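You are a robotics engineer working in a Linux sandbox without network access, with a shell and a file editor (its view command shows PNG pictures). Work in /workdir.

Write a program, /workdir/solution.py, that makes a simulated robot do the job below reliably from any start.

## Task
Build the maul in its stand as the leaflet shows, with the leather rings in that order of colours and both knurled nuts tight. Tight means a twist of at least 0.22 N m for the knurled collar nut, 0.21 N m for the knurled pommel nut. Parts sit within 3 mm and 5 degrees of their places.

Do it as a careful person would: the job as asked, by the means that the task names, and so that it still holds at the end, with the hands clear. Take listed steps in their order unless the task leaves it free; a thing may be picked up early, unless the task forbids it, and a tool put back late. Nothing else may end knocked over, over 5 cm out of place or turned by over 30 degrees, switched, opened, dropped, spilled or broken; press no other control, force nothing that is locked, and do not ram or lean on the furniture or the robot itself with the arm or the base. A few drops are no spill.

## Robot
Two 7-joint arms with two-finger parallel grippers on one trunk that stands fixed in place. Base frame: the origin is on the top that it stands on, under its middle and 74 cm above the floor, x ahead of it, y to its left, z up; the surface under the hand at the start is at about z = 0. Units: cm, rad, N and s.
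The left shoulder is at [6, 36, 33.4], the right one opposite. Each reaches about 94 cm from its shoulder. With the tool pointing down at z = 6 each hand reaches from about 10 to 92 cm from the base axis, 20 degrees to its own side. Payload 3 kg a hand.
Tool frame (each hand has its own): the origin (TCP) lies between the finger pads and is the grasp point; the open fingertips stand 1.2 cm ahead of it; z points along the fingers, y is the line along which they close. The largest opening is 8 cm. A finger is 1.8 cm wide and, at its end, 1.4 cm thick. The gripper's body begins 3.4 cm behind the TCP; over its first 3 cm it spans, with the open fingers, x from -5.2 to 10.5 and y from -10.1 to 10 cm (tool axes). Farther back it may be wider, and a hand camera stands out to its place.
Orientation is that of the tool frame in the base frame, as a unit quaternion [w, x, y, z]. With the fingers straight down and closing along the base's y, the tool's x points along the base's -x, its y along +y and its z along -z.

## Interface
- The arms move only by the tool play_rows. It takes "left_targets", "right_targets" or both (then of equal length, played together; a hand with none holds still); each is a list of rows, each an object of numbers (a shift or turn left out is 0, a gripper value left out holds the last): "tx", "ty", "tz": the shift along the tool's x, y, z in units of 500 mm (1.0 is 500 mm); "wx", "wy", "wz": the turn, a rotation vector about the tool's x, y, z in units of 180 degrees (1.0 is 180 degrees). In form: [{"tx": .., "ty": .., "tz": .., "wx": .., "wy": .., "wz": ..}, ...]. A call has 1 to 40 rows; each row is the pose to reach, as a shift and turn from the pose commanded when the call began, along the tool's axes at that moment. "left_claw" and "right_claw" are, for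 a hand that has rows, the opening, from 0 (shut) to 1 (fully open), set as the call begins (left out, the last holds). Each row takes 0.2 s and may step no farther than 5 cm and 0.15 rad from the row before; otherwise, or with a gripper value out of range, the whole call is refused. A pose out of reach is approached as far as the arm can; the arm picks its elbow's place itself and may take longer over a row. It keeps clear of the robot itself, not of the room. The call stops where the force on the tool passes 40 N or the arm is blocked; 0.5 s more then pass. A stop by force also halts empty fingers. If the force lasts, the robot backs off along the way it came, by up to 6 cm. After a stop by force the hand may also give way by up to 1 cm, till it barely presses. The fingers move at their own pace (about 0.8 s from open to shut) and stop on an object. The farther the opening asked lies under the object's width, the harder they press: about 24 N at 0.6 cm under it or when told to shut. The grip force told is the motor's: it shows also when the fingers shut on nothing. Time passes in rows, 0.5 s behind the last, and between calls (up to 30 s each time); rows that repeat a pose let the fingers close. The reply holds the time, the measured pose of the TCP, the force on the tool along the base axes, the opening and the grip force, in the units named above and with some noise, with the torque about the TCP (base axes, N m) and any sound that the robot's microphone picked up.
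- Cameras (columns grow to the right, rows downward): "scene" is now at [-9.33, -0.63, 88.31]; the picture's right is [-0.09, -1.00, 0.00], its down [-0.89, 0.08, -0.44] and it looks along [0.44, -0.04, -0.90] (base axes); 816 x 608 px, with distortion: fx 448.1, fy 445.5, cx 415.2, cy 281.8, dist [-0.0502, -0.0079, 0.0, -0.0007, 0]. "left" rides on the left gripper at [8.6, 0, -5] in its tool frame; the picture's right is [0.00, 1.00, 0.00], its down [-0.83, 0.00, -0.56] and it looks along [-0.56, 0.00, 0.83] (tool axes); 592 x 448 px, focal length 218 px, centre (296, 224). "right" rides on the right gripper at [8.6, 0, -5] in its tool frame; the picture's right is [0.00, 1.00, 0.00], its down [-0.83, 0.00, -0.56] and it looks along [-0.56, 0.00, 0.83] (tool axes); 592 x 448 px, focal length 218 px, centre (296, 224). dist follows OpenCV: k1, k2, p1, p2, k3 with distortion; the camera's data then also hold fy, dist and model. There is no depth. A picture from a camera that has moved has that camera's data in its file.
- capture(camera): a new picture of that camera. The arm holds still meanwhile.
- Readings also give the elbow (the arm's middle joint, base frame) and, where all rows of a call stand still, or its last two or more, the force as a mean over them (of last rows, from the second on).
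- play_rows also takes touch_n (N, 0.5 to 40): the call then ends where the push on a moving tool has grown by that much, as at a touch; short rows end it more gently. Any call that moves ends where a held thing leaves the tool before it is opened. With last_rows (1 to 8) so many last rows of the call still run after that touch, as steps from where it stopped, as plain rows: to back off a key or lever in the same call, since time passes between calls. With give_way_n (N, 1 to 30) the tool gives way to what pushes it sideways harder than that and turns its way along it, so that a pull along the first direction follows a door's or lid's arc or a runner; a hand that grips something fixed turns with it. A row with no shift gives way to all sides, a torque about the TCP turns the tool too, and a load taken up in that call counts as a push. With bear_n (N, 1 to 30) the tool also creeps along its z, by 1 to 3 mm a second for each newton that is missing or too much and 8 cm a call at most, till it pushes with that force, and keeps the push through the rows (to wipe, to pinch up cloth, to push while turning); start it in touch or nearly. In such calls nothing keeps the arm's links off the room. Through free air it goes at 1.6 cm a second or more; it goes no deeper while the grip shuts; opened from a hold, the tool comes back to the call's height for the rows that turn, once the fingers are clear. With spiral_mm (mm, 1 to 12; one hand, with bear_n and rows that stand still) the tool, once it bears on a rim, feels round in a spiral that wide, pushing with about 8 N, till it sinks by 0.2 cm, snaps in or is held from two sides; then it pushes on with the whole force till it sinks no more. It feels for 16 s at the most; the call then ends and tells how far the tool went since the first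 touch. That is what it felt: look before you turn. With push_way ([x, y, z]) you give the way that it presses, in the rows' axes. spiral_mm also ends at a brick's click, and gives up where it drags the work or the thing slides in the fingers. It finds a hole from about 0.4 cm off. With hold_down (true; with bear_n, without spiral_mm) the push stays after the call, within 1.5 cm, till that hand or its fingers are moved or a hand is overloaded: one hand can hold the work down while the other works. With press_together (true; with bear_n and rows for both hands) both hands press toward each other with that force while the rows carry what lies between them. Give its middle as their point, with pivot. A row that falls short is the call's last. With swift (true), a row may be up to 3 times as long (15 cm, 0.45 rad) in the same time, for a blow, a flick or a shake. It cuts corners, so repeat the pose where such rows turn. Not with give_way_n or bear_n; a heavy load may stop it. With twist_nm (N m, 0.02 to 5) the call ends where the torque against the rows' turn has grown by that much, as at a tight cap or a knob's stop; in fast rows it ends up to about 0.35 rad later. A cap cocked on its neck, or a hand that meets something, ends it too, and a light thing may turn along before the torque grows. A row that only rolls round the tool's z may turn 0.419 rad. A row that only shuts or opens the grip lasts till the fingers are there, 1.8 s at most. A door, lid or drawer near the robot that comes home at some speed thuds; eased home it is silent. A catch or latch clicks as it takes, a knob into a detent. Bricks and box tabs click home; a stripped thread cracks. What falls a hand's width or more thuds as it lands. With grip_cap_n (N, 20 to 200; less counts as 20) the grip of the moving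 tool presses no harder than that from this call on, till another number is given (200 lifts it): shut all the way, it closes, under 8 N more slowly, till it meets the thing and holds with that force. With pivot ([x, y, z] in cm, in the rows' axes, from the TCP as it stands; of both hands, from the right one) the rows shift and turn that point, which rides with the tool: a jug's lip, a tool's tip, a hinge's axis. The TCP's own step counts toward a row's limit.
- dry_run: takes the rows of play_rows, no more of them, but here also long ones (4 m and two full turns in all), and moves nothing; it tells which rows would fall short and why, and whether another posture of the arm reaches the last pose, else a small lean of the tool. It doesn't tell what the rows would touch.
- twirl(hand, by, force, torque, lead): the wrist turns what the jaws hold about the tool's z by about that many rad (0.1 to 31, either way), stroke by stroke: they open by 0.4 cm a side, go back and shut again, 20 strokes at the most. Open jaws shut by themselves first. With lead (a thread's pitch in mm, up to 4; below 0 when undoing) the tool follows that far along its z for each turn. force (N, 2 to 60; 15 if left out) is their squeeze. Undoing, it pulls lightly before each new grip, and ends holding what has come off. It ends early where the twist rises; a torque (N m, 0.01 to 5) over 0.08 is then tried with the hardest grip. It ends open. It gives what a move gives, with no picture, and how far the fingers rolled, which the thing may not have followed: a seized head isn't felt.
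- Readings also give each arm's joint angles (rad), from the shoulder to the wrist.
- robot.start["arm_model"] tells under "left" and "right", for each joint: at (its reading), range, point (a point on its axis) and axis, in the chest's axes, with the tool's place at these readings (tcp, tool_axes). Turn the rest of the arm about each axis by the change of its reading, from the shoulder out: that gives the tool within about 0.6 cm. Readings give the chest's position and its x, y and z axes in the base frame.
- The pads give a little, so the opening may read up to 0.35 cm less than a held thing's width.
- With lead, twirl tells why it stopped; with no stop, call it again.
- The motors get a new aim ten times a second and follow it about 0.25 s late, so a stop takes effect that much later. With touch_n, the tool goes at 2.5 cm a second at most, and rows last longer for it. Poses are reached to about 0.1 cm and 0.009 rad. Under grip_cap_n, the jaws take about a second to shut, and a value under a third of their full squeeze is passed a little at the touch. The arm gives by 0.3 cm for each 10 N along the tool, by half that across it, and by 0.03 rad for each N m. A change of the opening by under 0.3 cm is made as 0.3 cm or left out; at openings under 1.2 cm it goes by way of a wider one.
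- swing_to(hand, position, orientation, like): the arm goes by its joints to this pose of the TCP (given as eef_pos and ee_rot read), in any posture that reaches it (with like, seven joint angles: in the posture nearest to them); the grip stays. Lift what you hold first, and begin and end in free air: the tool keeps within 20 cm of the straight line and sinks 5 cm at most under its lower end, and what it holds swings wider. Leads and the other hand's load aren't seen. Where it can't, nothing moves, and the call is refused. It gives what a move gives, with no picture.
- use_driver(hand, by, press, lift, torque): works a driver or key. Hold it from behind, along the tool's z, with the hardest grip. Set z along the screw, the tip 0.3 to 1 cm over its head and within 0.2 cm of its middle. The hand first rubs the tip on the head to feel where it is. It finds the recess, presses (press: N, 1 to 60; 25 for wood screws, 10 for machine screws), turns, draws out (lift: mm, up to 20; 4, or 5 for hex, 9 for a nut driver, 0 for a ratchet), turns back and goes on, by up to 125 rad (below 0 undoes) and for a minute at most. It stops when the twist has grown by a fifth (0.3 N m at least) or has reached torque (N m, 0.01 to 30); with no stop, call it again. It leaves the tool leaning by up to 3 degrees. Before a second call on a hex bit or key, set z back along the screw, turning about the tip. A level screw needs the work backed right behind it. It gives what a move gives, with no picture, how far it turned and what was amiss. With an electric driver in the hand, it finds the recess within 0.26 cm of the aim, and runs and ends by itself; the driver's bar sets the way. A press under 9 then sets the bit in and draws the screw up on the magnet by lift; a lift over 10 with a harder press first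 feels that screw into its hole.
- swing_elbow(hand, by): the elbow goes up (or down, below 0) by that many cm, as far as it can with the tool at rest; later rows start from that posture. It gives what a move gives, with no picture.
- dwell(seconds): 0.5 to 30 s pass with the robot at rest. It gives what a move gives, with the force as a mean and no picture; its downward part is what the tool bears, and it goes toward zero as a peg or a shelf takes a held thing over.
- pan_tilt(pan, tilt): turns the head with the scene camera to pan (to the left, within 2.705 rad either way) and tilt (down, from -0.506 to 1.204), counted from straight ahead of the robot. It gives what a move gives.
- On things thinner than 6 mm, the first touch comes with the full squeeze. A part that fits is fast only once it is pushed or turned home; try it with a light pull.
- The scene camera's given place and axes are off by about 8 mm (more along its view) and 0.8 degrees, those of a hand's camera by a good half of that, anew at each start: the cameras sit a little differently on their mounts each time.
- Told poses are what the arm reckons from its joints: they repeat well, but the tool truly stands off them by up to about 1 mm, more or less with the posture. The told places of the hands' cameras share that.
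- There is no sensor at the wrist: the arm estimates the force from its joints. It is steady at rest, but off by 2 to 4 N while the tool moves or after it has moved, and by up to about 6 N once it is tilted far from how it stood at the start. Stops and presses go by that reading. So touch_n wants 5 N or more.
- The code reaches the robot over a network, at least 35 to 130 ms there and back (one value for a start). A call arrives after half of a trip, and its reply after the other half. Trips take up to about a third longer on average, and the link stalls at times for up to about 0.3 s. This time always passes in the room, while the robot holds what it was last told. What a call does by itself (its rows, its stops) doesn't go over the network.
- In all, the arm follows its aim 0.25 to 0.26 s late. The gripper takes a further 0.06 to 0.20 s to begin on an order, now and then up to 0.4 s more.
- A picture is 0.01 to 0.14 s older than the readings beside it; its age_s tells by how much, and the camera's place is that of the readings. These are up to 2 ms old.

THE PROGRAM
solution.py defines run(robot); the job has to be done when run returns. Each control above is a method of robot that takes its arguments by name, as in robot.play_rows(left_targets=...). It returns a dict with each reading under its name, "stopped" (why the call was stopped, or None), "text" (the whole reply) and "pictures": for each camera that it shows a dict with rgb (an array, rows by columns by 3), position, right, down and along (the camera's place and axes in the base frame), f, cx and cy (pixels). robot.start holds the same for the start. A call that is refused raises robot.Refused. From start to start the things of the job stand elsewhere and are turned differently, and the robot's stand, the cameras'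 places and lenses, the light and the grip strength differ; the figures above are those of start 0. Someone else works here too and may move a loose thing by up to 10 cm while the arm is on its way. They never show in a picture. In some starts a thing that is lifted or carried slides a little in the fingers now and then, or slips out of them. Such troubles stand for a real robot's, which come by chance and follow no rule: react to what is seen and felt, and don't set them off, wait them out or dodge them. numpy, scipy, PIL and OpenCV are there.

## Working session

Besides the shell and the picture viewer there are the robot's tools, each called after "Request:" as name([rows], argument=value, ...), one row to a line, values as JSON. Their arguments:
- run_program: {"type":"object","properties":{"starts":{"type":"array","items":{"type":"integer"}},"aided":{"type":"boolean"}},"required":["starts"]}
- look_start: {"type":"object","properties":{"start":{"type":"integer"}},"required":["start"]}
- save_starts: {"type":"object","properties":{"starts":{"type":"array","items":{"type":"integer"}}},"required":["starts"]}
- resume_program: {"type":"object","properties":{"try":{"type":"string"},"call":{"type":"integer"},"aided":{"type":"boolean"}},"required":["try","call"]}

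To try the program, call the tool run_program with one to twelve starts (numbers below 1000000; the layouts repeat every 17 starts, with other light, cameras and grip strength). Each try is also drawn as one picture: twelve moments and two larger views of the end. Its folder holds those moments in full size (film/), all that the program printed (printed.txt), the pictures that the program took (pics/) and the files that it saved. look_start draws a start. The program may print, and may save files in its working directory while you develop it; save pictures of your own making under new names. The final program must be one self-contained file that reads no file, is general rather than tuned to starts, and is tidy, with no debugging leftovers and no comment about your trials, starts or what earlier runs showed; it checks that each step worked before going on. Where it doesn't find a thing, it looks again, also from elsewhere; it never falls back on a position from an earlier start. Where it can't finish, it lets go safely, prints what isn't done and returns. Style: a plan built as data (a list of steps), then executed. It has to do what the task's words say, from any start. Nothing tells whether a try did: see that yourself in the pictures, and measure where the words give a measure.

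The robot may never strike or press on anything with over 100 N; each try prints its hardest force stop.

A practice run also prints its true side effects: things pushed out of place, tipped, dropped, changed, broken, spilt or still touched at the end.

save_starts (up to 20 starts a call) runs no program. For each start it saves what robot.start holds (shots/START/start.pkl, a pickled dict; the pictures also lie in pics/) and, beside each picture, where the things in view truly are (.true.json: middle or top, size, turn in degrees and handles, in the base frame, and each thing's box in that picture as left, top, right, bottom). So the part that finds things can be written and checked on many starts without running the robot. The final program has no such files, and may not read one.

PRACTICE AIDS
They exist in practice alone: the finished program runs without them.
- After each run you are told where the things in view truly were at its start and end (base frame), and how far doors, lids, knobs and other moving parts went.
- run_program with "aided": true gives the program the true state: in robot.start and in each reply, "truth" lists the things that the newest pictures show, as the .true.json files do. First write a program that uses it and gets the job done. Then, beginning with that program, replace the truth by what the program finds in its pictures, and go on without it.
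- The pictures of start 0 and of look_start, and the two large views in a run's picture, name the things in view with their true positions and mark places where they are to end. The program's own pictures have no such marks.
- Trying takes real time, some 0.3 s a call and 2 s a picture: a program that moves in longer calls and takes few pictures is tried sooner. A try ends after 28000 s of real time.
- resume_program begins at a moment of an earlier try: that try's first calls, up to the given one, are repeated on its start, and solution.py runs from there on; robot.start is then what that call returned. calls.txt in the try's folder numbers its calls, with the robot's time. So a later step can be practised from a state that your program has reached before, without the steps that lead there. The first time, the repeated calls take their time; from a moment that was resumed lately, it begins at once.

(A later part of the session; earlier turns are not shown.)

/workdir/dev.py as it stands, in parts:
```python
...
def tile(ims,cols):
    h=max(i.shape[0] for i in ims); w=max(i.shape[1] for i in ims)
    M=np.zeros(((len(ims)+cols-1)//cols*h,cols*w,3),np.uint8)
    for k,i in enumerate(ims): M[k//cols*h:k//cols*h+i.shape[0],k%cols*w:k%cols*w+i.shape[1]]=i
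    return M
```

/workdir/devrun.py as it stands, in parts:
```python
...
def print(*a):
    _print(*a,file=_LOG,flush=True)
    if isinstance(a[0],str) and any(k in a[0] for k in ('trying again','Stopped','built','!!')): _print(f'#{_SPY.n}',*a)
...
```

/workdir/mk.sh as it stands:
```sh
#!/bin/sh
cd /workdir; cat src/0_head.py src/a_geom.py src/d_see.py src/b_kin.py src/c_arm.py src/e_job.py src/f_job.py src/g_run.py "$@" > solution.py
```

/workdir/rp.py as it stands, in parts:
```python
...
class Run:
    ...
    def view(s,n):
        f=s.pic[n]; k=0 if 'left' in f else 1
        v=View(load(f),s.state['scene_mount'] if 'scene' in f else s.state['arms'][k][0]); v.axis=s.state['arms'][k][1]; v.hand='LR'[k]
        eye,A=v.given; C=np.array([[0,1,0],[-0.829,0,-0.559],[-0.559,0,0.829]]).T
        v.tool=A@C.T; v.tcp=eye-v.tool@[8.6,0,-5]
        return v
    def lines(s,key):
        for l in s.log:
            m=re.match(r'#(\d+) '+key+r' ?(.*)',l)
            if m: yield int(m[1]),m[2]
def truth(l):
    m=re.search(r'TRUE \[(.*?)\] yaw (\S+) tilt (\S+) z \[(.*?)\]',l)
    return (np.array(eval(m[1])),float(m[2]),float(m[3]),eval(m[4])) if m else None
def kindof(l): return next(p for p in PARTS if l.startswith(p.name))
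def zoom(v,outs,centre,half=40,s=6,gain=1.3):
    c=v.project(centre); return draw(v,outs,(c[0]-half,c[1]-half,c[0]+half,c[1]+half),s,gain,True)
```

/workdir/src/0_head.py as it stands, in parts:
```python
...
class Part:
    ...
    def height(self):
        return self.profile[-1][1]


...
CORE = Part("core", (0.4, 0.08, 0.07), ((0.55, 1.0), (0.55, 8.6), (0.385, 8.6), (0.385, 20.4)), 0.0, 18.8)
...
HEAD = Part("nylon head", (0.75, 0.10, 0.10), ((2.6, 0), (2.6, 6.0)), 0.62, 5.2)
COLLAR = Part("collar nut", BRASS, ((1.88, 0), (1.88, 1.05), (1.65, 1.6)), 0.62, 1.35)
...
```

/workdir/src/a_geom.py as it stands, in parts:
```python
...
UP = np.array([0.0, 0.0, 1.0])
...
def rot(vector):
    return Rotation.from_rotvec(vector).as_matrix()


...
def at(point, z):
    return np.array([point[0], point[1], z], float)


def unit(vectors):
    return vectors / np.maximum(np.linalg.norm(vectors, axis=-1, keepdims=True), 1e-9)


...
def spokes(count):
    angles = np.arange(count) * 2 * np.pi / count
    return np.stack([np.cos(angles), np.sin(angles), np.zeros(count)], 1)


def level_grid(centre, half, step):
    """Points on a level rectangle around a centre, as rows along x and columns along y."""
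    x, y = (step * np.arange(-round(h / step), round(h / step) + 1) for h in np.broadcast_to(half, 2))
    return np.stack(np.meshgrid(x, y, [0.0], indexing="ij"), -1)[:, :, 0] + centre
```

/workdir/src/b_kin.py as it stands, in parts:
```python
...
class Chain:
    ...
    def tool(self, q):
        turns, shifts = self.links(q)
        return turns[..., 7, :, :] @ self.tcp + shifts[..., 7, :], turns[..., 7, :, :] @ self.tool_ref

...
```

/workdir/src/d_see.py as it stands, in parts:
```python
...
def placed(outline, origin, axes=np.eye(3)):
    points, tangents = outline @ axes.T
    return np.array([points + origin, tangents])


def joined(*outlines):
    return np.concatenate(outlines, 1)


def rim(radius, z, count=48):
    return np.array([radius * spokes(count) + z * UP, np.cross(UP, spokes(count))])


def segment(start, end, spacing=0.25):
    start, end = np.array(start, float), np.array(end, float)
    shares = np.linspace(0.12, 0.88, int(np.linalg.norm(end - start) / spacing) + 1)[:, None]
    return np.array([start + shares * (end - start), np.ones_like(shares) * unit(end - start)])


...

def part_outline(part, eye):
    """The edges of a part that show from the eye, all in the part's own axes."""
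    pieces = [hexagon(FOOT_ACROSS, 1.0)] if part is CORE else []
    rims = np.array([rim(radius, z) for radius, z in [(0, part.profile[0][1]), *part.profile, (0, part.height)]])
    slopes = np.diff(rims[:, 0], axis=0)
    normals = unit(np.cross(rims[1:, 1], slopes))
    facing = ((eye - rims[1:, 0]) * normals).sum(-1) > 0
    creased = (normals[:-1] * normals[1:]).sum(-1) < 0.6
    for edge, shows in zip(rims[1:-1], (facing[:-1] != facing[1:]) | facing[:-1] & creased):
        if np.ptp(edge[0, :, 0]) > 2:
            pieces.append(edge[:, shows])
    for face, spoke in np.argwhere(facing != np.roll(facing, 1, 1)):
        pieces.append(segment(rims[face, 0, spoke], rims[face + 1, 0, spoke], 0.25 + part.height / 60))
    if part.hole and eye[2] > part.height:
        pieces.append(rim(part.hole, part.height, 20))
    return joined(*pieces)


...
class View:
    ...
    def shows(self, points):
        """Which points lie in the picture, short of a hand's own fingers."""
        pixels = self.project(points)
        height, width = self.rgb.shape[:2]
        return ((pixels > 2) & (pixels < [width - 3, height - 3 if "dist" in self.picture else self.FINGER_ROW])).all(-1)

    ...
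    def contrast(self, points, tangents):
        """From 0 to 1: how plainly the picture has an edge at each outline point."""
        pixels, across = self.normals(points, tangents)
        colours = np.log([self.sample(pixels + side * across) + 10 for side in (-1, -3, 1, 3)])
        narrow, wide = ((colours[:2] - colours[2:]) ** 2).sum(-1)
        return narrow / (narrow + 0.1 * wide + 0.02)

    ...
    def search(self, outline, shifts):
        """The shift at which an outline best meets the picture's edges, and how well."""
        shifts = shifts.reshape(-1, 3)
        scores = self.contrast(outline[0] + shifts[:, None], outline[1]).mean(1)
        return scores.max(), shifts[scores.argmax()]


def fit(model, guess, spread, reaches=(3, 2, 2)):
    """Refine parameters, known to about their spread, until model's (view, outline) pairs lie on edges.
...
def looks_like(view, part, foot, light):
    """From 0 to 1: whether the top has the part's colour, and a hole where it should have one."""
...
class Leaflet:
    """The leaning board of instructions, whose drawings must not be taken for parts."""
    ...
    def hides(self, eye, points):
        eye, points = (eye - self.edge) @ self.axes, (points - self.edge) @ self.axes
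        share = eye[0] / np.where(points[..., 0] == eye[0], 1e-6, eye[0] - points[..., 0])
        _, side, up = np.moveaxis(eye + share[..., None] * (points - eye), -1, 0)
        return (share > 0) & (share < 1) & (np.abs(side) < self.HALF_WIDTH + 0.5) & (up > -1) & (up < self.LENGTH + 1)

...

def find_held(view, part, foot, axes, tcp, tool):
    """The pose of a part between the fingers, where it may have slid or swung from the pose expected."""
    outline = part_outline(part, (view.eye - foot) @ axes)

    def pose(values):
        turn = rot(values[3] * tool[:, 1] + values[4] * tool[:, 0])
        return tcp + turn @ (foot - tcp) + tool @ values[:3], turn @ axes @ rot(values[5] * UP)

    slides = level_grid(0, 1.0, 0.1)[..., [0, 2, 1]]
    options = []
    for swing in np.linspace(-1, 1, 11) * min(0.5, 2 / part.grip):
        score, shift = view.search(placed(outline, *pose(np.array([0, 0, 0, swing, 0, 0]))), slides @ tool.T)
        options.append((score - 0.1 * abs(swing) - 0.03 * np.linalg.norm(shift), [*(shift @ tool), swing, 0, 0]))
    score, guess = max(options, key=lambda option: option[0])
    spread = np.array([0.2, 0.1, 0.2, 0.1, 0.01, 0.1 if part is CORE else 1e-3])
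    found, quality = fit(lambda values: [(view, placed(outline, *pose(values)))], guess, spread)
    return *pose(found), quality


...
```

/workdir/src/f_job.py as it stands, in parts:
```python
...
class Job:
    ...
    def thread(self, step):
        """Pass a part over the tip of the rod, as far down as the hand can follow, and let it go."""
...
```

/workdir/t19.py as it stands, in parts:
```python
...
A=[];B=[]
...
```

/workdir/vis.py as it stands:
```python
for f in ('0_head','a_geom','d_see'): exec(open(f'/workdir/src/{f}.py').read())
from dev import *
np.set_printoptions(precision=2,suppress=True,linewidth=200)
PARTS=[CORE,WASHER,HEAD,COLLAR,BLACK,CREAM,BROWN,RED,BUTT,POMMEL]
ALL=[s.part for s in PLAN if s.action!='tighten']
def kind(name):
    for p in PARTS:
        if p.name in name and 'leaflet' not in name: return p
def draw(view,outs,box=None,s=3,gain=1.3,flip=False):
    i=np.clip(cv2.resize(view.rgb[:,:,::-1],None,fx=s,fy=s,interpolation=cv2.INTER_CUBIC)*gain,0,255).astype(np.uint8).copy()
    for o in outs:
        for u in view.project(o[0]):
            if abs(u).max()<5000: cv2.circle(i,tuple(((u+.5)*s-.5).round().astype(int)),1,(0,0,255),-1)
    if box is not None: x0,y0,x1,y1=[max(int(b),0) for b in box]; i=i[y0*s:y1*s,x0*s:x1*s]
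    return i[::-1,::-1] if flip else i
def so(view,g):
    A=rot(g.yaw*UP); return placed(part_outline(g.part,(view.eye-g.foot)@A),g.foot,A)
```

View /workdir/v/a.png

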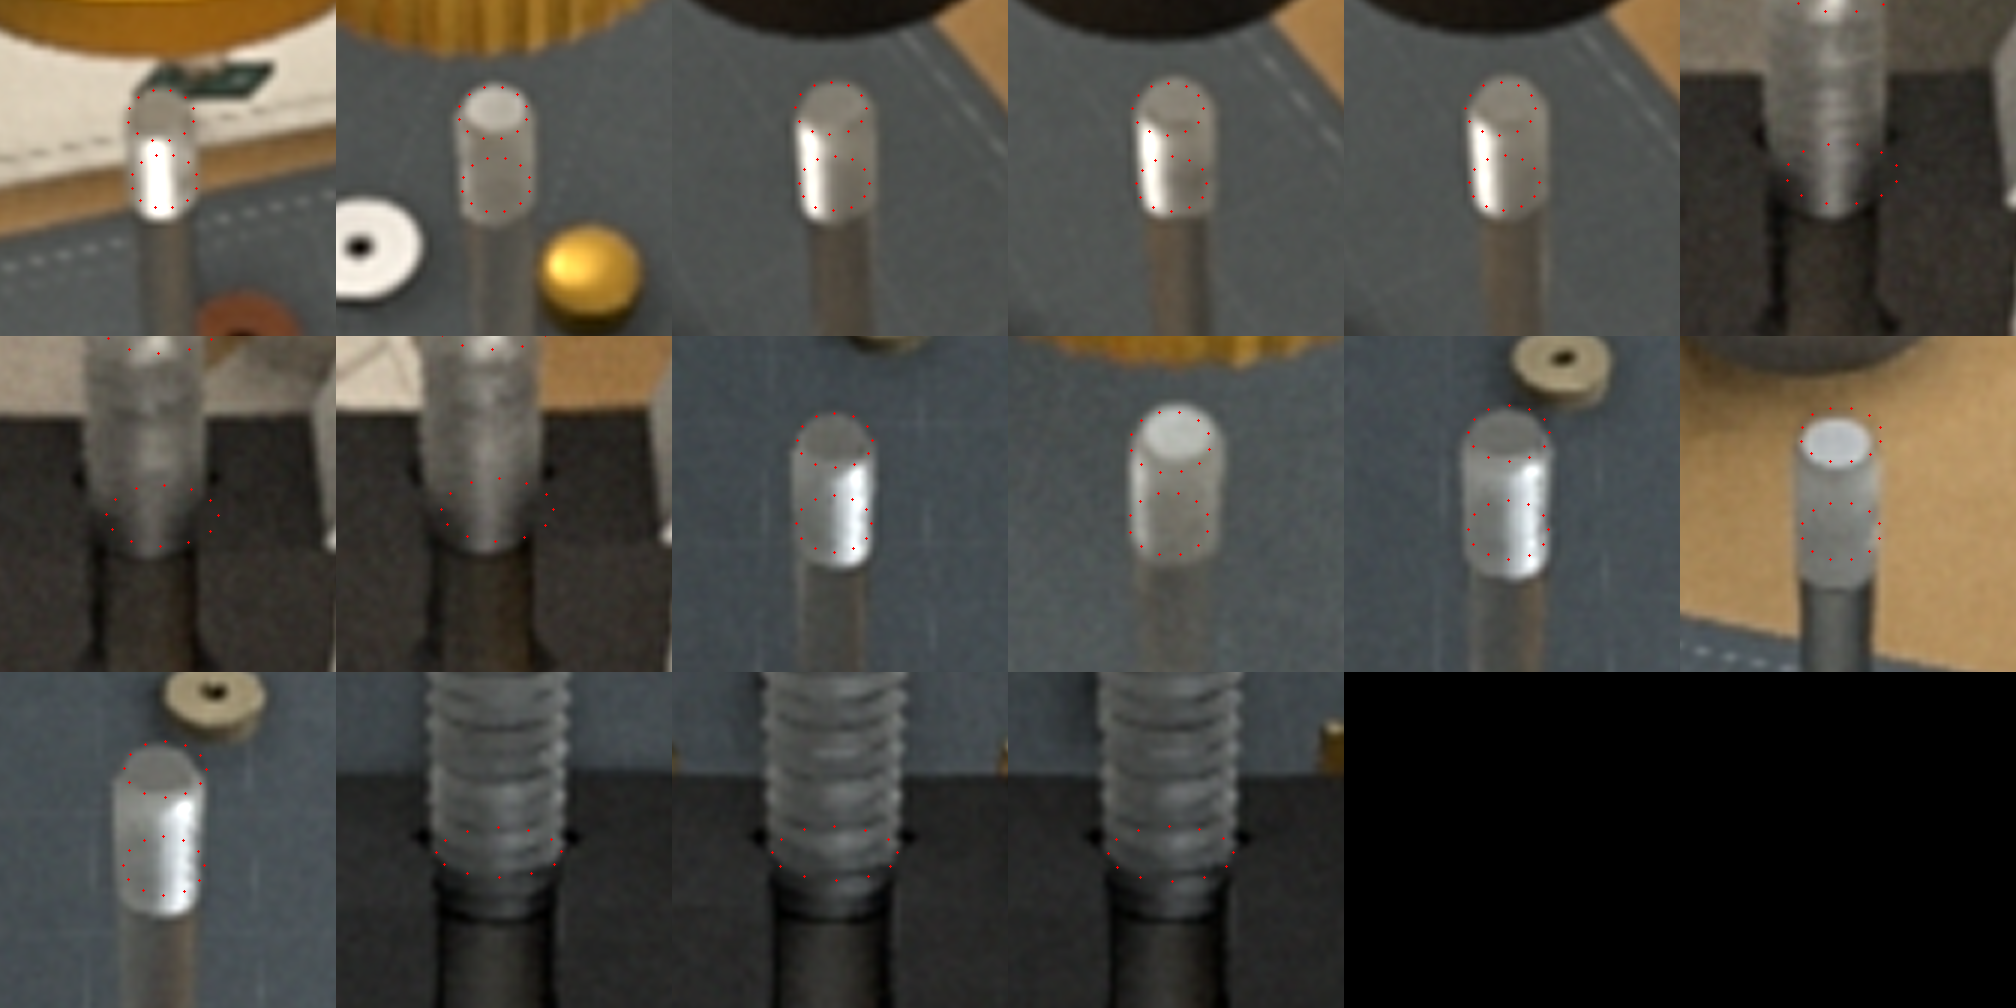

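```bash
cd /workdir && python3 - <<'E'
s=open('src/d_see.py').read()
s=s.replace('''def part_outline(part, eye):''','''def tip_outline(eye, top):
    """The threaded tip of the rod: its end, its sides and the lower border of its thread."""
    toward = unit(at(eye, 0))
    side, ahead = 0.4 * np.cross(UP, toward), spokes(32) @ toward
    return joined(rim(0.31, top, 32)[:, ahead < -0.3], rim(0.4, top - 1.35, 32)[:, ahead > 0.3],
                  *(segment(s * side + (top - 1.35) * UP, s * side + top * UP, 0.12) for s in (-1, 1)))


def part_outline(part, eye):''')
a=s.index('def find_held(')
s=s[:a]+'''def find_held(view, part, foot, axes, tcp, tool, touched):
    """The pose of a part between the fingers, where it may have slid or swung from the pose expected.

    One picture cannot tell a slide downward from one toward the camera. So the part is taken to have slid
    downward only, unless it has just touched something, which fixes its height."""
    eye = (view.eye - foot) @ axes
    outline = joined(part_outline(part, eye), tip_outline(eye, part.height)) if part is CORE else part_outline(part, eye)
    middle = part.height / 2 * UP
    level = np.cross(tool[:, 1], UP)

    def pose(values):
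        turn = rot(values[3] * tool[:, 1])
        return tcp + turn @ (foot - tcp) + values[:3] @ [level, tool[:, 1], UP], turn @ axes @ rot(values[4] * UP)

    def model(values):
        size = 1 + values[5] * np.array([1, 1, 0])
        return [(view, placed(outline * size, *pose(values)))]

    slides = level_grid(0, (1.2, 0.2), 0.05).reshape(-1, 3)[:, [0, 1, 2] if touched else [2, 1, 0]]
    options = []
    for swing in np.linspace(-1, 1, 11) * min(0.5, 1 / part.grip):
        shape = model(np.array([0, 0, 0, swing, 0, 0]))[0][1]
        score, shift = view.search(shape, slides @ [level, tool[:, 1], UP])
        options.append((score - 0.1 * abs(swing) - 0.03 * np.linalg.norm(shift), [shift @ level, shift @ tool[:, 1], shift[2], swing, 0, 0]))
    _, guess = max(options, key=lambda option: option[0])
    slide = [0.3, 0.1, 0.002] if touched else [0.002, 0.1, 0.3]
    found, quality = fit(model, guess, np.array([*slide, 0.1, 0.1 if part is CORE else 1e-3, 0.03]))
    return *pose(found), quality, found[5]


def find_on_rod(view, part, axis, low, high):
    """The height of a part's foot on the rod, and how well its outline fits there."""
    options = []
    for z in np.arange(low, high + 0.5, 0.5):
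        outline = placed(part_outline(part, view.eye - at(axis, z)), at(axis, z))
        score, shift = view.search(outline, np.linspace(-0.3, 0.3, 13)[:, None, None, None] * UP + level_grid(0, 0.1, 0.1))
        options.append((score, z + shift[2]))
    score, z = max(options)
    outline = part_outline(part, view.eye - at(axis, z))
    found, _ = fit(lambda values: [(view, placed(outline, values))], at(axis, z), np.array([0.03, 0.03, 0.3]))
    return found[2], score


def find_axis(view, outline, axis):
    """Where an outline that belongs on the maul's axis shows, close to where it is expected."""
    _, shift = view.search(placed(outline, axis), level_grid(0, 0.21, 0.03))
    found, _ = fit(lambda values: [(view, placed(outline, at(values, 0)))], (axis + shift)[:2], np.full(2, 0.03), (1.5,))
    return at(found, 0)
'''
open('src/d_see.py','w').write(s)
E
cat > t21.py <<'E'
from rp import *
import time
for name in ('040_start1','040_start2'):
    r=Run(name); true_axis=np.array([36,4.5,0]) if name[-1]=='1' else np.array([31,9.5,0])
    ev=sorted([(n,'s',l) for n,l in r.lines('sharpen')]+[(n,'h',l) for n,l in r.lines('find_held')]+[(n,'t',l) for n,l in r.lines('find_rod_tip')])
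    first=False
    for n,k,l in ev:
        v=r.view(n)
        if k=='s':
            m=re.search(r'\[(.*?)\] (\S+)',l); seen=np.array([float(x) for x in m[1].split()]); yaw=np.radians(float(m[2])); first=True
        if k=='h':
            p=kindof(l)
            if first:
                c=v.tool[:,1]; f0=seen-c*(c@(seen-v.tcp)); A0=rot(yaw*UP)
            else: f0=v.tcp+v.tool@hf; A0=v.tool@hA
            t0=time.time(); f,A,q,sc=find_held(v,p,f0,A0,v.tcp,v.tool,first)
            hf=(f-v.tcp)@v.tool; hA=v.tool.T@A; T=truth(l)
            tf=at(T[0],T[3][0])+(v.axis-true_axis)
            print(n,v.hand,p.name[:8],'F' if first else ' ','intool',hf,'true',(tf-v.tcp)@v.tool,'lean',np.degrees(A[:,2]@v.tool)[:2].round(1),T[2],'q',round(q,2),'size',round(sc,3),round(time.time()-t0,1)); first=False
        if k=='t':
            print('      tip',(find_axis(v,tip_outline(v.eye-v.axis,21.6),v.axis)-v.axis)@v.tool)
E
python3 t21.py
```

```text
51 L core F intool [-0.07  0.14 18.78] true [-0.01 -0.03 18.78] lean [-0.1 -0.2] 0.0 q 0.63 size -0.02 0.2
56 L core   intool [-0.03  0.17 18.71] true [ 0.01 -0.08 18.77] lean [-0.3 -0.2] 0.0 q 0.64 size -0.005 0.2
58 L core   intool [-0.01  0.16 18.7 ] true [-0.08 -0.06 18.85] lean [-0.3 -0.2] 1.0 q 0.64 size 0.005 0.2
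81 R brass wa F intool [0.07 0.01 1.4 ] true [0.16 0.04 1.4 ] lean [1.1 0.2] 0.0 q 0.77 size -0.014 0.1
85 R brass wa   intool [0.08 0.01 1.42] true [0.19 0.01 1.46] lean [0.8 0.2] 0.0 q 0.73 size -0.014 0.1
      tip [-0.04  0.02 -0.  ]
102 R nylon he F intool [ 0.01 -0.    5.27] true [0.07 0.06 5.27] lean [0.2 0.1] 0.0 q 0.86 size 0.008 0.1
106 R nylon he   intool [ 0.01 -0.    5.26] true [0.05 0.02 5.26] lean [0.2 0.1] 0.0 q 0.81 size 0.01 0.1
      tip [ 0.01 -0.02 -0.  ]
123 R collar n F intool [-0.04  0.01  1.46] true [0.03 0.03 1.46] lean [-0.4  0.1] 0.0 q 0.78 size -0.006 0.1
128 R collar n   intool [-0.01  0.01  1.46] true [0.06 0.05 1.42] lean [-1.8  0.1] 0.0 q 0.86 size 0.018 0.1
      tip [ 0.01 -0.01 -0.  ]
245 L black le F intool [-0.01  0.11  1.32] true [0.07 0.03 1.32] lean [ 1.8 -0. ] 0.0 q 0.71 size -0.046 0.1
249 L black le   intool [0.09 0.17 1.25] true [0.08 0.04 1.36] lean [-2.4 -0. ] 0.0 q 0.47 size -0.018 0.1
      tip [-0.16  0.08  0.  ]
272 R black le F intool [-0.05  0.02  1.4 ] true [ 0.05 -0.    1.4 ] lean [0.8 0.1] 0.0 q 0.66 size -0.008 0.1
277 R black le   intool [-0.03  0.    1.37] true [-0.02  0.08  1.41] lean [0.3 0.1] 0.0 q 0.7 size -0.036 0.1
      tip [-0.03 -0.05  0.  ]
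281 R black le   intool [-0.09  0.02  1.41] true [0.   0.04 1.44] lean [2.6 0.1] 1.0 q 0.7 size -0.023 0.1
      tip [-0.05 -0.07  0.  ]
285 R black le   intool [-0.12  0.01  1.42] true [0.1  0.06 1.45] lean [3.8 0.1] 2.0 q 0.74 size -0.024 0.1
      tip [-0.09 -0.07 -0.  ]
289 R black le   intool [-0.12  0.01  1.41] true [0.11 0.09 1.46] lean [3.8 0.1] 3.0 q 0.78 size -0.022 0.1
      tip [-0.08 -0.08 -0.  ]
293 R black le   intool [-0.14  0.02  1.42] true [-0.01  0.06  1.5 ] lean [4.5 0.1] 3.0 q 0.73 size -0.019 0.1
      tip [-0.07 -0.08 -0.  ]
51 L core F intool [-13.09  -0.    13.48] true [-13.05   0.04  13.51] lean [40.1  0.1] 0.0 q 0.67 size 0.018 0.2
53 L core   intool [-13.13  -0.01  13.44] true [-13.06   0.02  13.53] lean [40.2  0.1] 0.0 q 0.64 size 0.025 0.2
72 L core F intool [ 0.03  0.07 18.84] true [-0.1  -0.03 18.84] lean [-1.3 -0.2] 0.0 q 0.84 size 0.012 0.2
76 L core   intool [ 0.    0.07 18.85] true [-0.06 -0.06 18.81] lean [-1.2 -0.2] 0.0 q 0.78 size 0.039 0.2
78 L core   intool [ 0.05  0.06 18.82] true [-0.02  0.02 18.8 ] lean [-1.4 -0.2] 0.0 q 0.82 size 0.022 0.2
82 L core   intool [ 0.06  0.06 18.77] true [-0.09  0.01 18.8 ] lean [-1.4 -0.2] 0.0 q 0.78 size 0.021 0.2
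84 L core   intool [ 0.05  0.06 18.77] true [-0.06 -0.02 18.84] lean [-1.4 -0.2] 0.0 q 0.84 size 0.025 0.2
88 L core   intool [ 0.16  0.06 18.86] true [-0.01 -0.02 18.79] lean [-1.7 -0.2] 1.0 q 0.81 size 0.027 0.2
90 L core   intool [ 0.15  0.06 18.85] true [ 0.2  -0.06 18.84] lean [-1.7 -0.2] 0.0 q 0.78 size 0.03 0.2
94 L core   intool [ 0.35  0.06 18.73] true [ 0.12  0.06 18.82] lean [-2.3 -0.2] 1.0 q 0.83 size 0.012 0.2
96 L core   intool [ 0.34  0.06 18.72] true [ 0.62 -0.07 18.87] lean [-2.3 -0.2] 2.0 q 0.77 size 0.012 0.2
100 L core   intool [ 0.33  0.06 18.81] true [ 0.33  0.   18.85] lean [-2.2 -0.2] 0.0 q 0.79 size 0.018 0.2
102 L core   intool [ 0.36  0.06 18.74] true [ 0.19  0.01 18.84] lean [-2.3 -0.2] 0.0 q 0.81 size 0.016 0.2
120 L brass wa F intool [-0.01  0.01  1.39] true [-0.08  0.    1.39] lean [ 1.2 -0.2] 0.0 q 0.73 size -0.015 0.1
125 L brass wa   intool [-0.01  0.01  1.39] true [-0.06 -0.04  1.39] lean [ 1.1 -0.2] 0.0 q 0.6 size -0.016 0.1
      tip [-0.01  0.03  0.  ]
148 R nylon he F intool [-0.13 -0.06  5.28] true [-0.08  0.02  5.28] lean [0.3 0.2] 0.0 q 0.88 size 0.022 0.1
153 R nylon he   intool [-0.09 -0.06  5.26] true [-0.08  0.01  5.29] lean [-0.1  0.2] 0.0 q 0.83 size 0.021 0.1
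      tip [ 0.05 -0.05 -0.  ]
170 R collar n F intool [-0.24 -0.03  1.51] true [-0.05  0.07  1.41] lean [-1.7  0. ] 0.0 q 0.73 size 0.054 0.1
174 R collar n   intool [-0.28 -0.05  1.51] true [-0.09 -0.    1.48] lean [-0.3  0. ] 0.0 q 0.67 size 0.027 0.1
      tip [-0.01 -0.05 -0.  ]
532 L black le F intool [0.04 0.02 1.4 ] true [-0.12 -0.05  1.4 ] lean [0.2 0.1] 0.0 q 0.7 size -0.028 0.1
536 L black le   intool [0.02 0.02 1.44] true [-0.01 -0.04  1.39] lean [1.3 0.1] 0.0 q 0.59 size -0.017 0.1
      tip [ 0.08  0.05 -0.  ]
540 L black le   intool [0.01 0.02 1.43] true [-0.04 -0.05  1.41] lean [1.6 0.1] 0.0 q 0.59 size -0.019 0.1
      tip [ 0.05  0.03 -0.  ]
564 R cream le F intool [-0.08 -0.03  1.52] true [0.   0.09 1.53] lean [1.3 0.1] 0.0 q 0.74 size -0.007 0.1
569 R cream le   intool [-0.01 -0.03  1.47] true [0.06 0.13 1.54] lean [-1.2  0.1] 0.0 q 0.66 size -0.016 0.1
      tip [-0.14 -0.17  0.  ]
594 L brown le F intool [-0.15  0.01  1.4 ] true [-0.18 -0.07  1.41] lean [ 1.9 -0.1] 0.0 q 0.71 size -0.033 0.1
599 L brown le   intool [-0.1   0.01  1.36] true [-0.27 -0.07  1.41] lean [ 0.2 -0.1] 0.0 q 0.73 size -0.03 0.1
      tip [ 0.15  0.04 -0.  ]
617 L brown le F intool [0.03 0.03 1.34] true [-0.18  0.04  1.34] lean [-0.2 -0.1] 0.0 q 0.72 size -0.019 0.1
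622 L brown le   intool [0.03 0.01 1.71] true [-0.15 -0.04  1.68] lean [-0.2 -0.1] 0.0 q 0.66 size -0.019 0.1
      tip [ 0.15  0.05 -0.  ]
639 L brown le F intool [0.   0.02 1.36] true [-0.11 -0.08  1.36] lean [ 1.7 -0.2] 0.0 q 0.67 size -0.04 0.1
643 L brown le   intool [0.05 0.03 1.32] true [-0.11 -0.01  1.39] lean [-0.6 -0.2] 0.0 q 0.67 size -0.035 0.1
      tip [ 0.04  0.07 -0.  ]
```

```bash
cd /workdir && cat > t22.py <<'E'
from rp import *
ims=[]
for name in ('040_start1','040_start2'):
    r=Run(name)
    tips=[n for n,l in r.lines('find_rod_tip')]
    for n,l in r.lines('find_on_rod'):
        p=kindof(l); T=truth(l); v=r.view(n)
        if v.tool[2,2]>-0.9 or p is CORE: continue
        z=T[3][0] if T[3][0]>1 else 10.6
        if name[-1]=='2' and n>620: z=13.6 if n<640 else 14.6
        b=r.view(max(t for t in tips if t<n)); out=[]
        for w in (b,v):
            o=placed(part_outline(p,w.eye-at(w.axis,z)),at(w.axis,z))
            toward=unit(at(w.eye-w.axis,0)); ahead=spokes(48)@toward
            far=placed(rim(p.profile[-1][0],z+p.height)[:,(ahead<0.2)&(ahead>-0.95)],w.axis)
            sh=level_grid(0,0.12,0.04)
            out+=[round(w.search(o,sh)[0],2),round(w.search(far,sh)[0],2)]
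            ims.append(zoom(w,[far],at(w.axis,z+p.height),36,4))
        print(n,p.name,z,'before',out[:2],'after',out[2:])
cv2.imwrite('v/a.png',tile(ims,6))
E
python3 t22.py
```

```text
90 brass washer 2.2 before [np.float32(0.29), np.float32(0.51)] after [np.float32(0.77), np.float32(0.83)]
111 nylon head 3.0 before [np.float32(0.51), np.float32(0.45)] after [np.float32(0.75), np.float32(0.83)]
133 collar nut 10.0 before [np.float32(0.25), np.float32(0.43)] after [np.float32(0.8), np.float32(0.85)]
254 black leather ring 10.6 before [np.float32(0.6), np.float32(0.72)] after [np.float32(0.61), np.float32(0.72)]
298 black leather ring 10.6 before [np.float32(0.6), np.float32(0.72)] after [np.float32(0.66), np.float32(0.86)]
130 brass washer 2.2 before [np.float32(0.34), np.float32(0.5)] after [np.float32(0.77), np.float32(0.87)]
158 nylon head 3.0 before [np.float32(0.5), np.float32(0.4)] after [np.float32(0.72), np.float32(0.79)]
179 collar nut 10.0 before [np.float32(0.25), np.float32(0.42)] after [np.float32(0.76), np.float32(0.79)]
545 black leather ring 10.6 before [np.float32(0.49), np.float32(0.53)] after [np.float32(0.72), np.float32(0.89)]
574 cream leather ring 11.6 before [np.float32(0.49), np.float32(0.46)] after [np.float32(0.62), np.float32(0.75)]
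604 brown leather ring 12.6 before [np.float32(0.38), np.float32(0.16)] after [np.float32(0.71), np.float32(0.79)]
627 brown leather ring 13.6 before [np.float32(0.4), np.float32(0.18)] after [np.float32(0.63), np.float32(0.78)]
648 brown leather ring 14.6 before [np.float32(0.38), np.float32(0.18)] after [np.float32(0.59), np.float32(0.79)]
```

View /workdir/v/a.png

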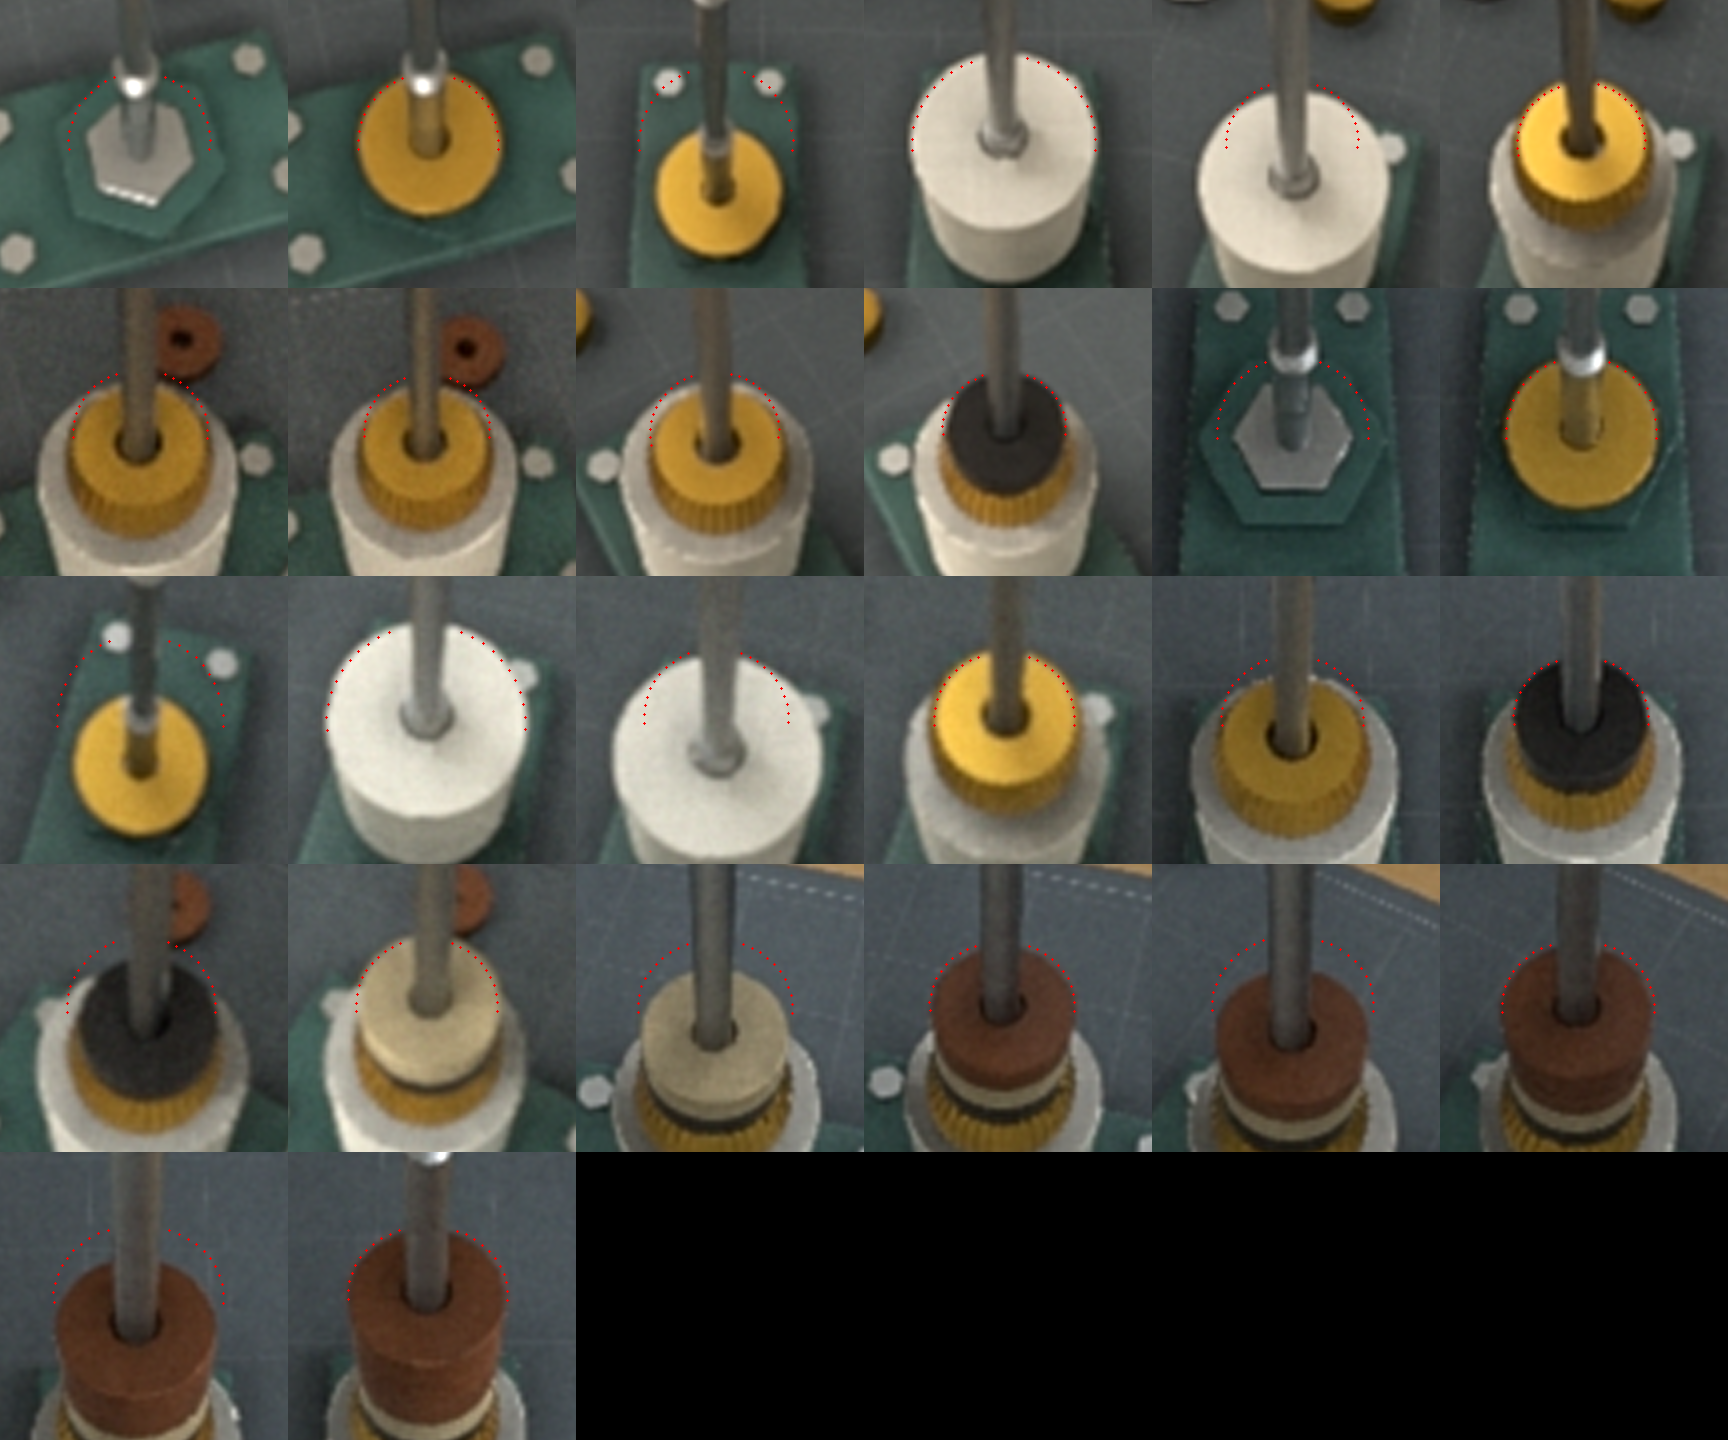

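```bash
cd /workdir && python3 - <<'E'
s=open('src/d_see.py').read()
a=s.index('def find_held(')
s=s[:a]+'''def find_held(view, part, foot, axes, tcp, tool, touched):
    """The pose of a part between the fingers, where it may have slid or swung from the pose expected.

    One picture cannot tell a slide downward from one toward the camera. So the part is taken to have slid
    downward only, unless it has just touched something, which fixes its height."""
    eye = (view.eye - foot) @ axes
    outline = joined(part_outline(part, eye), tip_outline(eye, part.height)) if part is CORE else part_outline(part, eye)
    ways = np.array([np.cross(tool[:, 1], UP), tool[:, 1], UP])
    play = np.array([0.002 if part is CORE or not touched else 0.3, 0.1, 0.002 if touched else 0.3])

    def pose(values):
        turn = rot(values[3] * tool[:, 1])
        return tcp + turn @ (foot - tcp) + values[:3] @ ways, turn @ axes @ rot(values[4] * UP)

    def model(values):
        return [(view, placed(outline * (1 + values[5] * (1 - UP)), *pose(values)))]

    along, across = level_grid(0, (4, 2), (1 / 6)).reshape(-1, 3)[:, :2].T
    slides = (np.stack([along, across, along], 1)[::3] * play) @ ways
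    options = []
    for swing in np.linspace(-1, 1, 11) * min(0.5, 1 / part.grip):
        score, shift = view.search(model(np.array([0, 0, 0, swing, 0, 0]))[0][1], slides)
        options.append((score - 0.1 * abs(swing) - 0.03 * np.linalg.norm(shift), [*(ways @ shift), swing, 0, 0]))
    _, guess = max(options, key=lambda option: option[0])
    return pose(fit(model, guess, np.array([*play, 0.1, 0.1 if part is CORE else 1e-3, 0.03]))[0])


def find_axis(view, outline, axis):
    """Where an outline that belongs on the maul's axis shows, close to where it is expected."""
    _, shift = view.search(placed(outline, axis), level_grid(0, 0.27, 0.03))
    found, _ = fit(lambda values: [(view, placed(outline, at(values, 0)))], (axis + shift)[:2], np.full(2, 0.03), (1.5,))
    return at(found, 0)


def find_gap(view, nut, base, top):
    """The gap under a nut on the rod, given the part beneath it and the middle of that part's top."""
    below = placed(part_outline(base, view.eye - top + base.height * UP), top - base.height * UP)
    below = below[:, view.shows(below[0]) & (below[0, :, 2] > top[2] - 3) & ((below[0] - top) @ at(view.eye - top, 0) > -5)
                  & (np.linalg.norm((below[0] - top)[:, :2], axis=1) > base.hole + 0.1)]
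    _, shift = view.search(below, level_grid(0, 0.24, 0.04) + np.linspace(-0.2, 0.2, 9)[:, None, None, None] * UP)

    def above(height):
        return placed(part_outline(nut, view.eye - top - height * UP), top)

    _, height = max((view.contrast(*placed(above(height), shift + height * UP)).mean(), height)
                    for height in np.arange(-0.1, 1.5, 0.04))
    outline = above(height)
    found, quality = fit(lambda values: [(view, joined(placed(below, values[:3]), placed(outline, values[:3] + values[3] * UP)))],
                         [*shift, height], np.array([0.1, 0.1, 0.1, 0.3]), (2, 1.5))
    return found[3], quality


def sits_at(view, part, foot, leaflet):
    """Whether a view from above shows a part at a place on the maul's axis, by its far edge and its colour."""
    eye = view.eye - foot
    if part is CORE:
        return view.search(placed(tip_outline(eye, part.height), foot), level_grid(0, 0.24, 0.04))[0], 1
    outline = part_outline(part, eye)
    far = (outline[0] @ unit(at(eye, 0)) < 0.2 * part.radius) & (outline[0, :, 2] > part.height / 2)
    clear = np.abs(outline[0] @ unit(np.cross(UP, eye))) > 0.65
    edge, shift = view.search(placed(outline[:, far & clear], foot), level_grid(0, 0.2, 0.04))
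    ground = level_grid(at(foot, 0), 25, 0.5)
    light = np.median(view.light(ground, view.shows(ground) & ~leaflet.hides(view.eye, ground)), (0, 1))
    return edge, looks_like(view, part, foot + shift, light)
'''
open('src/d_see.py','w').write(s)
E
cat > t22.py <<'E'
from rp import *
ims=[]
for name in ('040_start1','040_start2'):
    r=Run(name); lf=Leaflet(*r.state['leaflet'])
    tips=[n for n,l in r.lines('find_rod_tip')]
    for n,l in r.lines('find_on_rod'):
        p=kindof(l); T=truth(l); v=r.view(n)
        if v.tool[2,2]>-0.9:
            print(n,'gap',np.array(find_gap(v,COLLAR,HEAD,at(v.axis,9))),T[3]); continue
        z=T[3][0] if T[3][0]>1 else 10.6
        if name[-1]=='2' and n>620: z=13.6 if n<640 else 14.6
        if p is CORE: print(n,'core',[np.array(sits_at(v,p,at(v.axis,z),lf)) for z in (1.2,2.0)]); continue
        b=r.view(max(t for t in tips if t<n))
        print(n,p.name,z,'before/after',[np.array(sits_at(w,p,at(w.axis,z),lf)) for w in (b,v)])
E
python3 t22.py; sed -i 's/f,A,q,sc=find_held/q=sc=0; f,A=find_held/' t21.py; python3 t21.py | grep -v tip | cut -c1-100 | awk 'NR%3==0'
```

```text
63 core [array([0.79, 1.  ]), array([0.47, 1.  ])]
90 brass washer 2.2 before/after [array([0.51, 0.03], dtype=float32), array([0.83, 0.9 ], dtype=float32)]
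111 nylon head 3.0 before/after [array([0.48, 0.14], dtype=float32), array([0.82, 0.99], dtype=float32)]
133 collar nut 10.0 before/after [array([0.43, 0.03], dtype=float32), array([0.84, 0.97], dtype=float32)]
138 gap [1.08 0.9 ] (10.0, 11.7)
205 gap [0.05 0.88] (9.0, 10.6)
224 gap [0.04 0.87] (9.0, 10.6)
254 black leather ring 10.6 before/after [array([0.75, 0.  ], dtype=float32), array([0.76, 0.  ], dtype=float32)]
298 black leather ring 10.6 before/after [array([0.75, 0.  ], dtype=float32), array([0.85, 0.99], dtype=float32)]
107 core [array([0.79, 1.  ]), array([0.45, 1.  ])]
130 brass washer 2.2 before/after [array([0.54, 0.03], dtype=float32), array([0.87, 0.96], dtype=float32)]
158 nylon head 3.0 before/after [array([0.44, 0.03], dtype=float32), array([0.8 , 0.99], dtype=float32)]
179 collar nut 10.0 before/after [array([0.45, 0.03], dtype=float32), array([0.79, 0.98], dtype=float32)]
189 gap [1.09 0.78] (10.0, 11.7)
516 gap [0.04 0.76] (9.0, 10.6)
545 black leather ring 10.6 before/after [array([0.65, 0.  ], dtype=float32), array([0.87, 0.92], dtype=float32)]
574 cream leather ring 11.6 before/after [array([0.52, 0.01], dtype=float32), array([0.75, 0.96], dtype=float32)]
604 brown leather ring 12.6 before/after [array([0.22, 0.19], dtype=float32), array([0.79, 0.88], dtype=float32)]
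627 brown leather ring 13.6 before/after [array([0.22, 0.53], dtype=float32), array([0.78, 0.94], dtype=float32)]
648 brown leather ring 14.6 before/after [array([0.23, 0.65], dtype=float32), array([0.78, 0.77], dtype=float32)]
58 L core   intool [-0.01  0.16 18.68] true [-0.08 -0.06 18.85] lean [-0.2 -0.2] 1.0 q 0 size 0 0.2
102 R nylon he F intool [ 0.01 -0.    5.27] true [0.07 0.06 5.27] lean [0.2 0.1] 0.0 q 0 size 0 0.1
128 R collar n   intool [-0.    0.01  1.46] true [0.06 0.05 1.42] lean [-1.8  0.1] 0.0 q 0 size 0 0.
272 R black le F intool [-0.04  0.02  1.4 ] true [ 0.05 -0.    1.4 ] lean [0.8 0.1] 0.0 q 0 size 0 0
285 R black le   intool [-0.12  0.01  1.42] true [0.1  0.06 1.45] lean [3.8 0.1] 2.0 q 0 size 0 0.1
51 L core F intool [-13.08  -0.    13.47] true [-13.05   0.04  13.51] lean [40.1  0.1] 0.0 q 0 size 
76 L core   intool [ 0.03  0.07 18.77] true [-0.06 -0.06 18.81] lean [-0.3 -0.2] 0.0 q 0 size 0 0.1
84 L core   intool [ 0.03  0.07 18.78] true [-0.06 -0.02 18.84] lean [-0.3 -0.2] 0.0 q 0 size 0 0.2
94 L core   intool [ 0.37  0.07 18.63] true [ 0.12  0.06 18.82] lean [-1.3 -0.2] 1.0 q 0 size 0 0.1
102 L core   intool [ 0.35  0.07 18.72] true [ 0.19  0.01 18.84] lean [-1.3 -0.2] 0.0 q 0 size 0 0.2
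148 R nylon he F intool [-0.13 -0.06  5.28] true [-0.08  0.02  5.28] lean [0.3 0.2] 0.0 q 0 size 0 0
174 R collar n   intool [-0.28 -0.05  1.5 ] true [-0.09 -0.    1.48] lean [-0.3  0. ] 0.0 q 0 size 0
540 L black le   intool [0.01 0.02 1.43] true [-0.04 -0.05  1.41] lean [1.6 0.1] 0.0 q 0 size 0 0.1
594 L brown le F intool [-0.15  0.01  1.4 ] true [-0.18 -0.07  1.41] lean [ 1.9 -0.1] 0.0 q 0 size 0
622 L brown le   intool [0.04 0.01 1.71] true [-0.15 -0.04  1.68] lean [-0.3 -0.1] 0.0 q 0 size 0 0.
```

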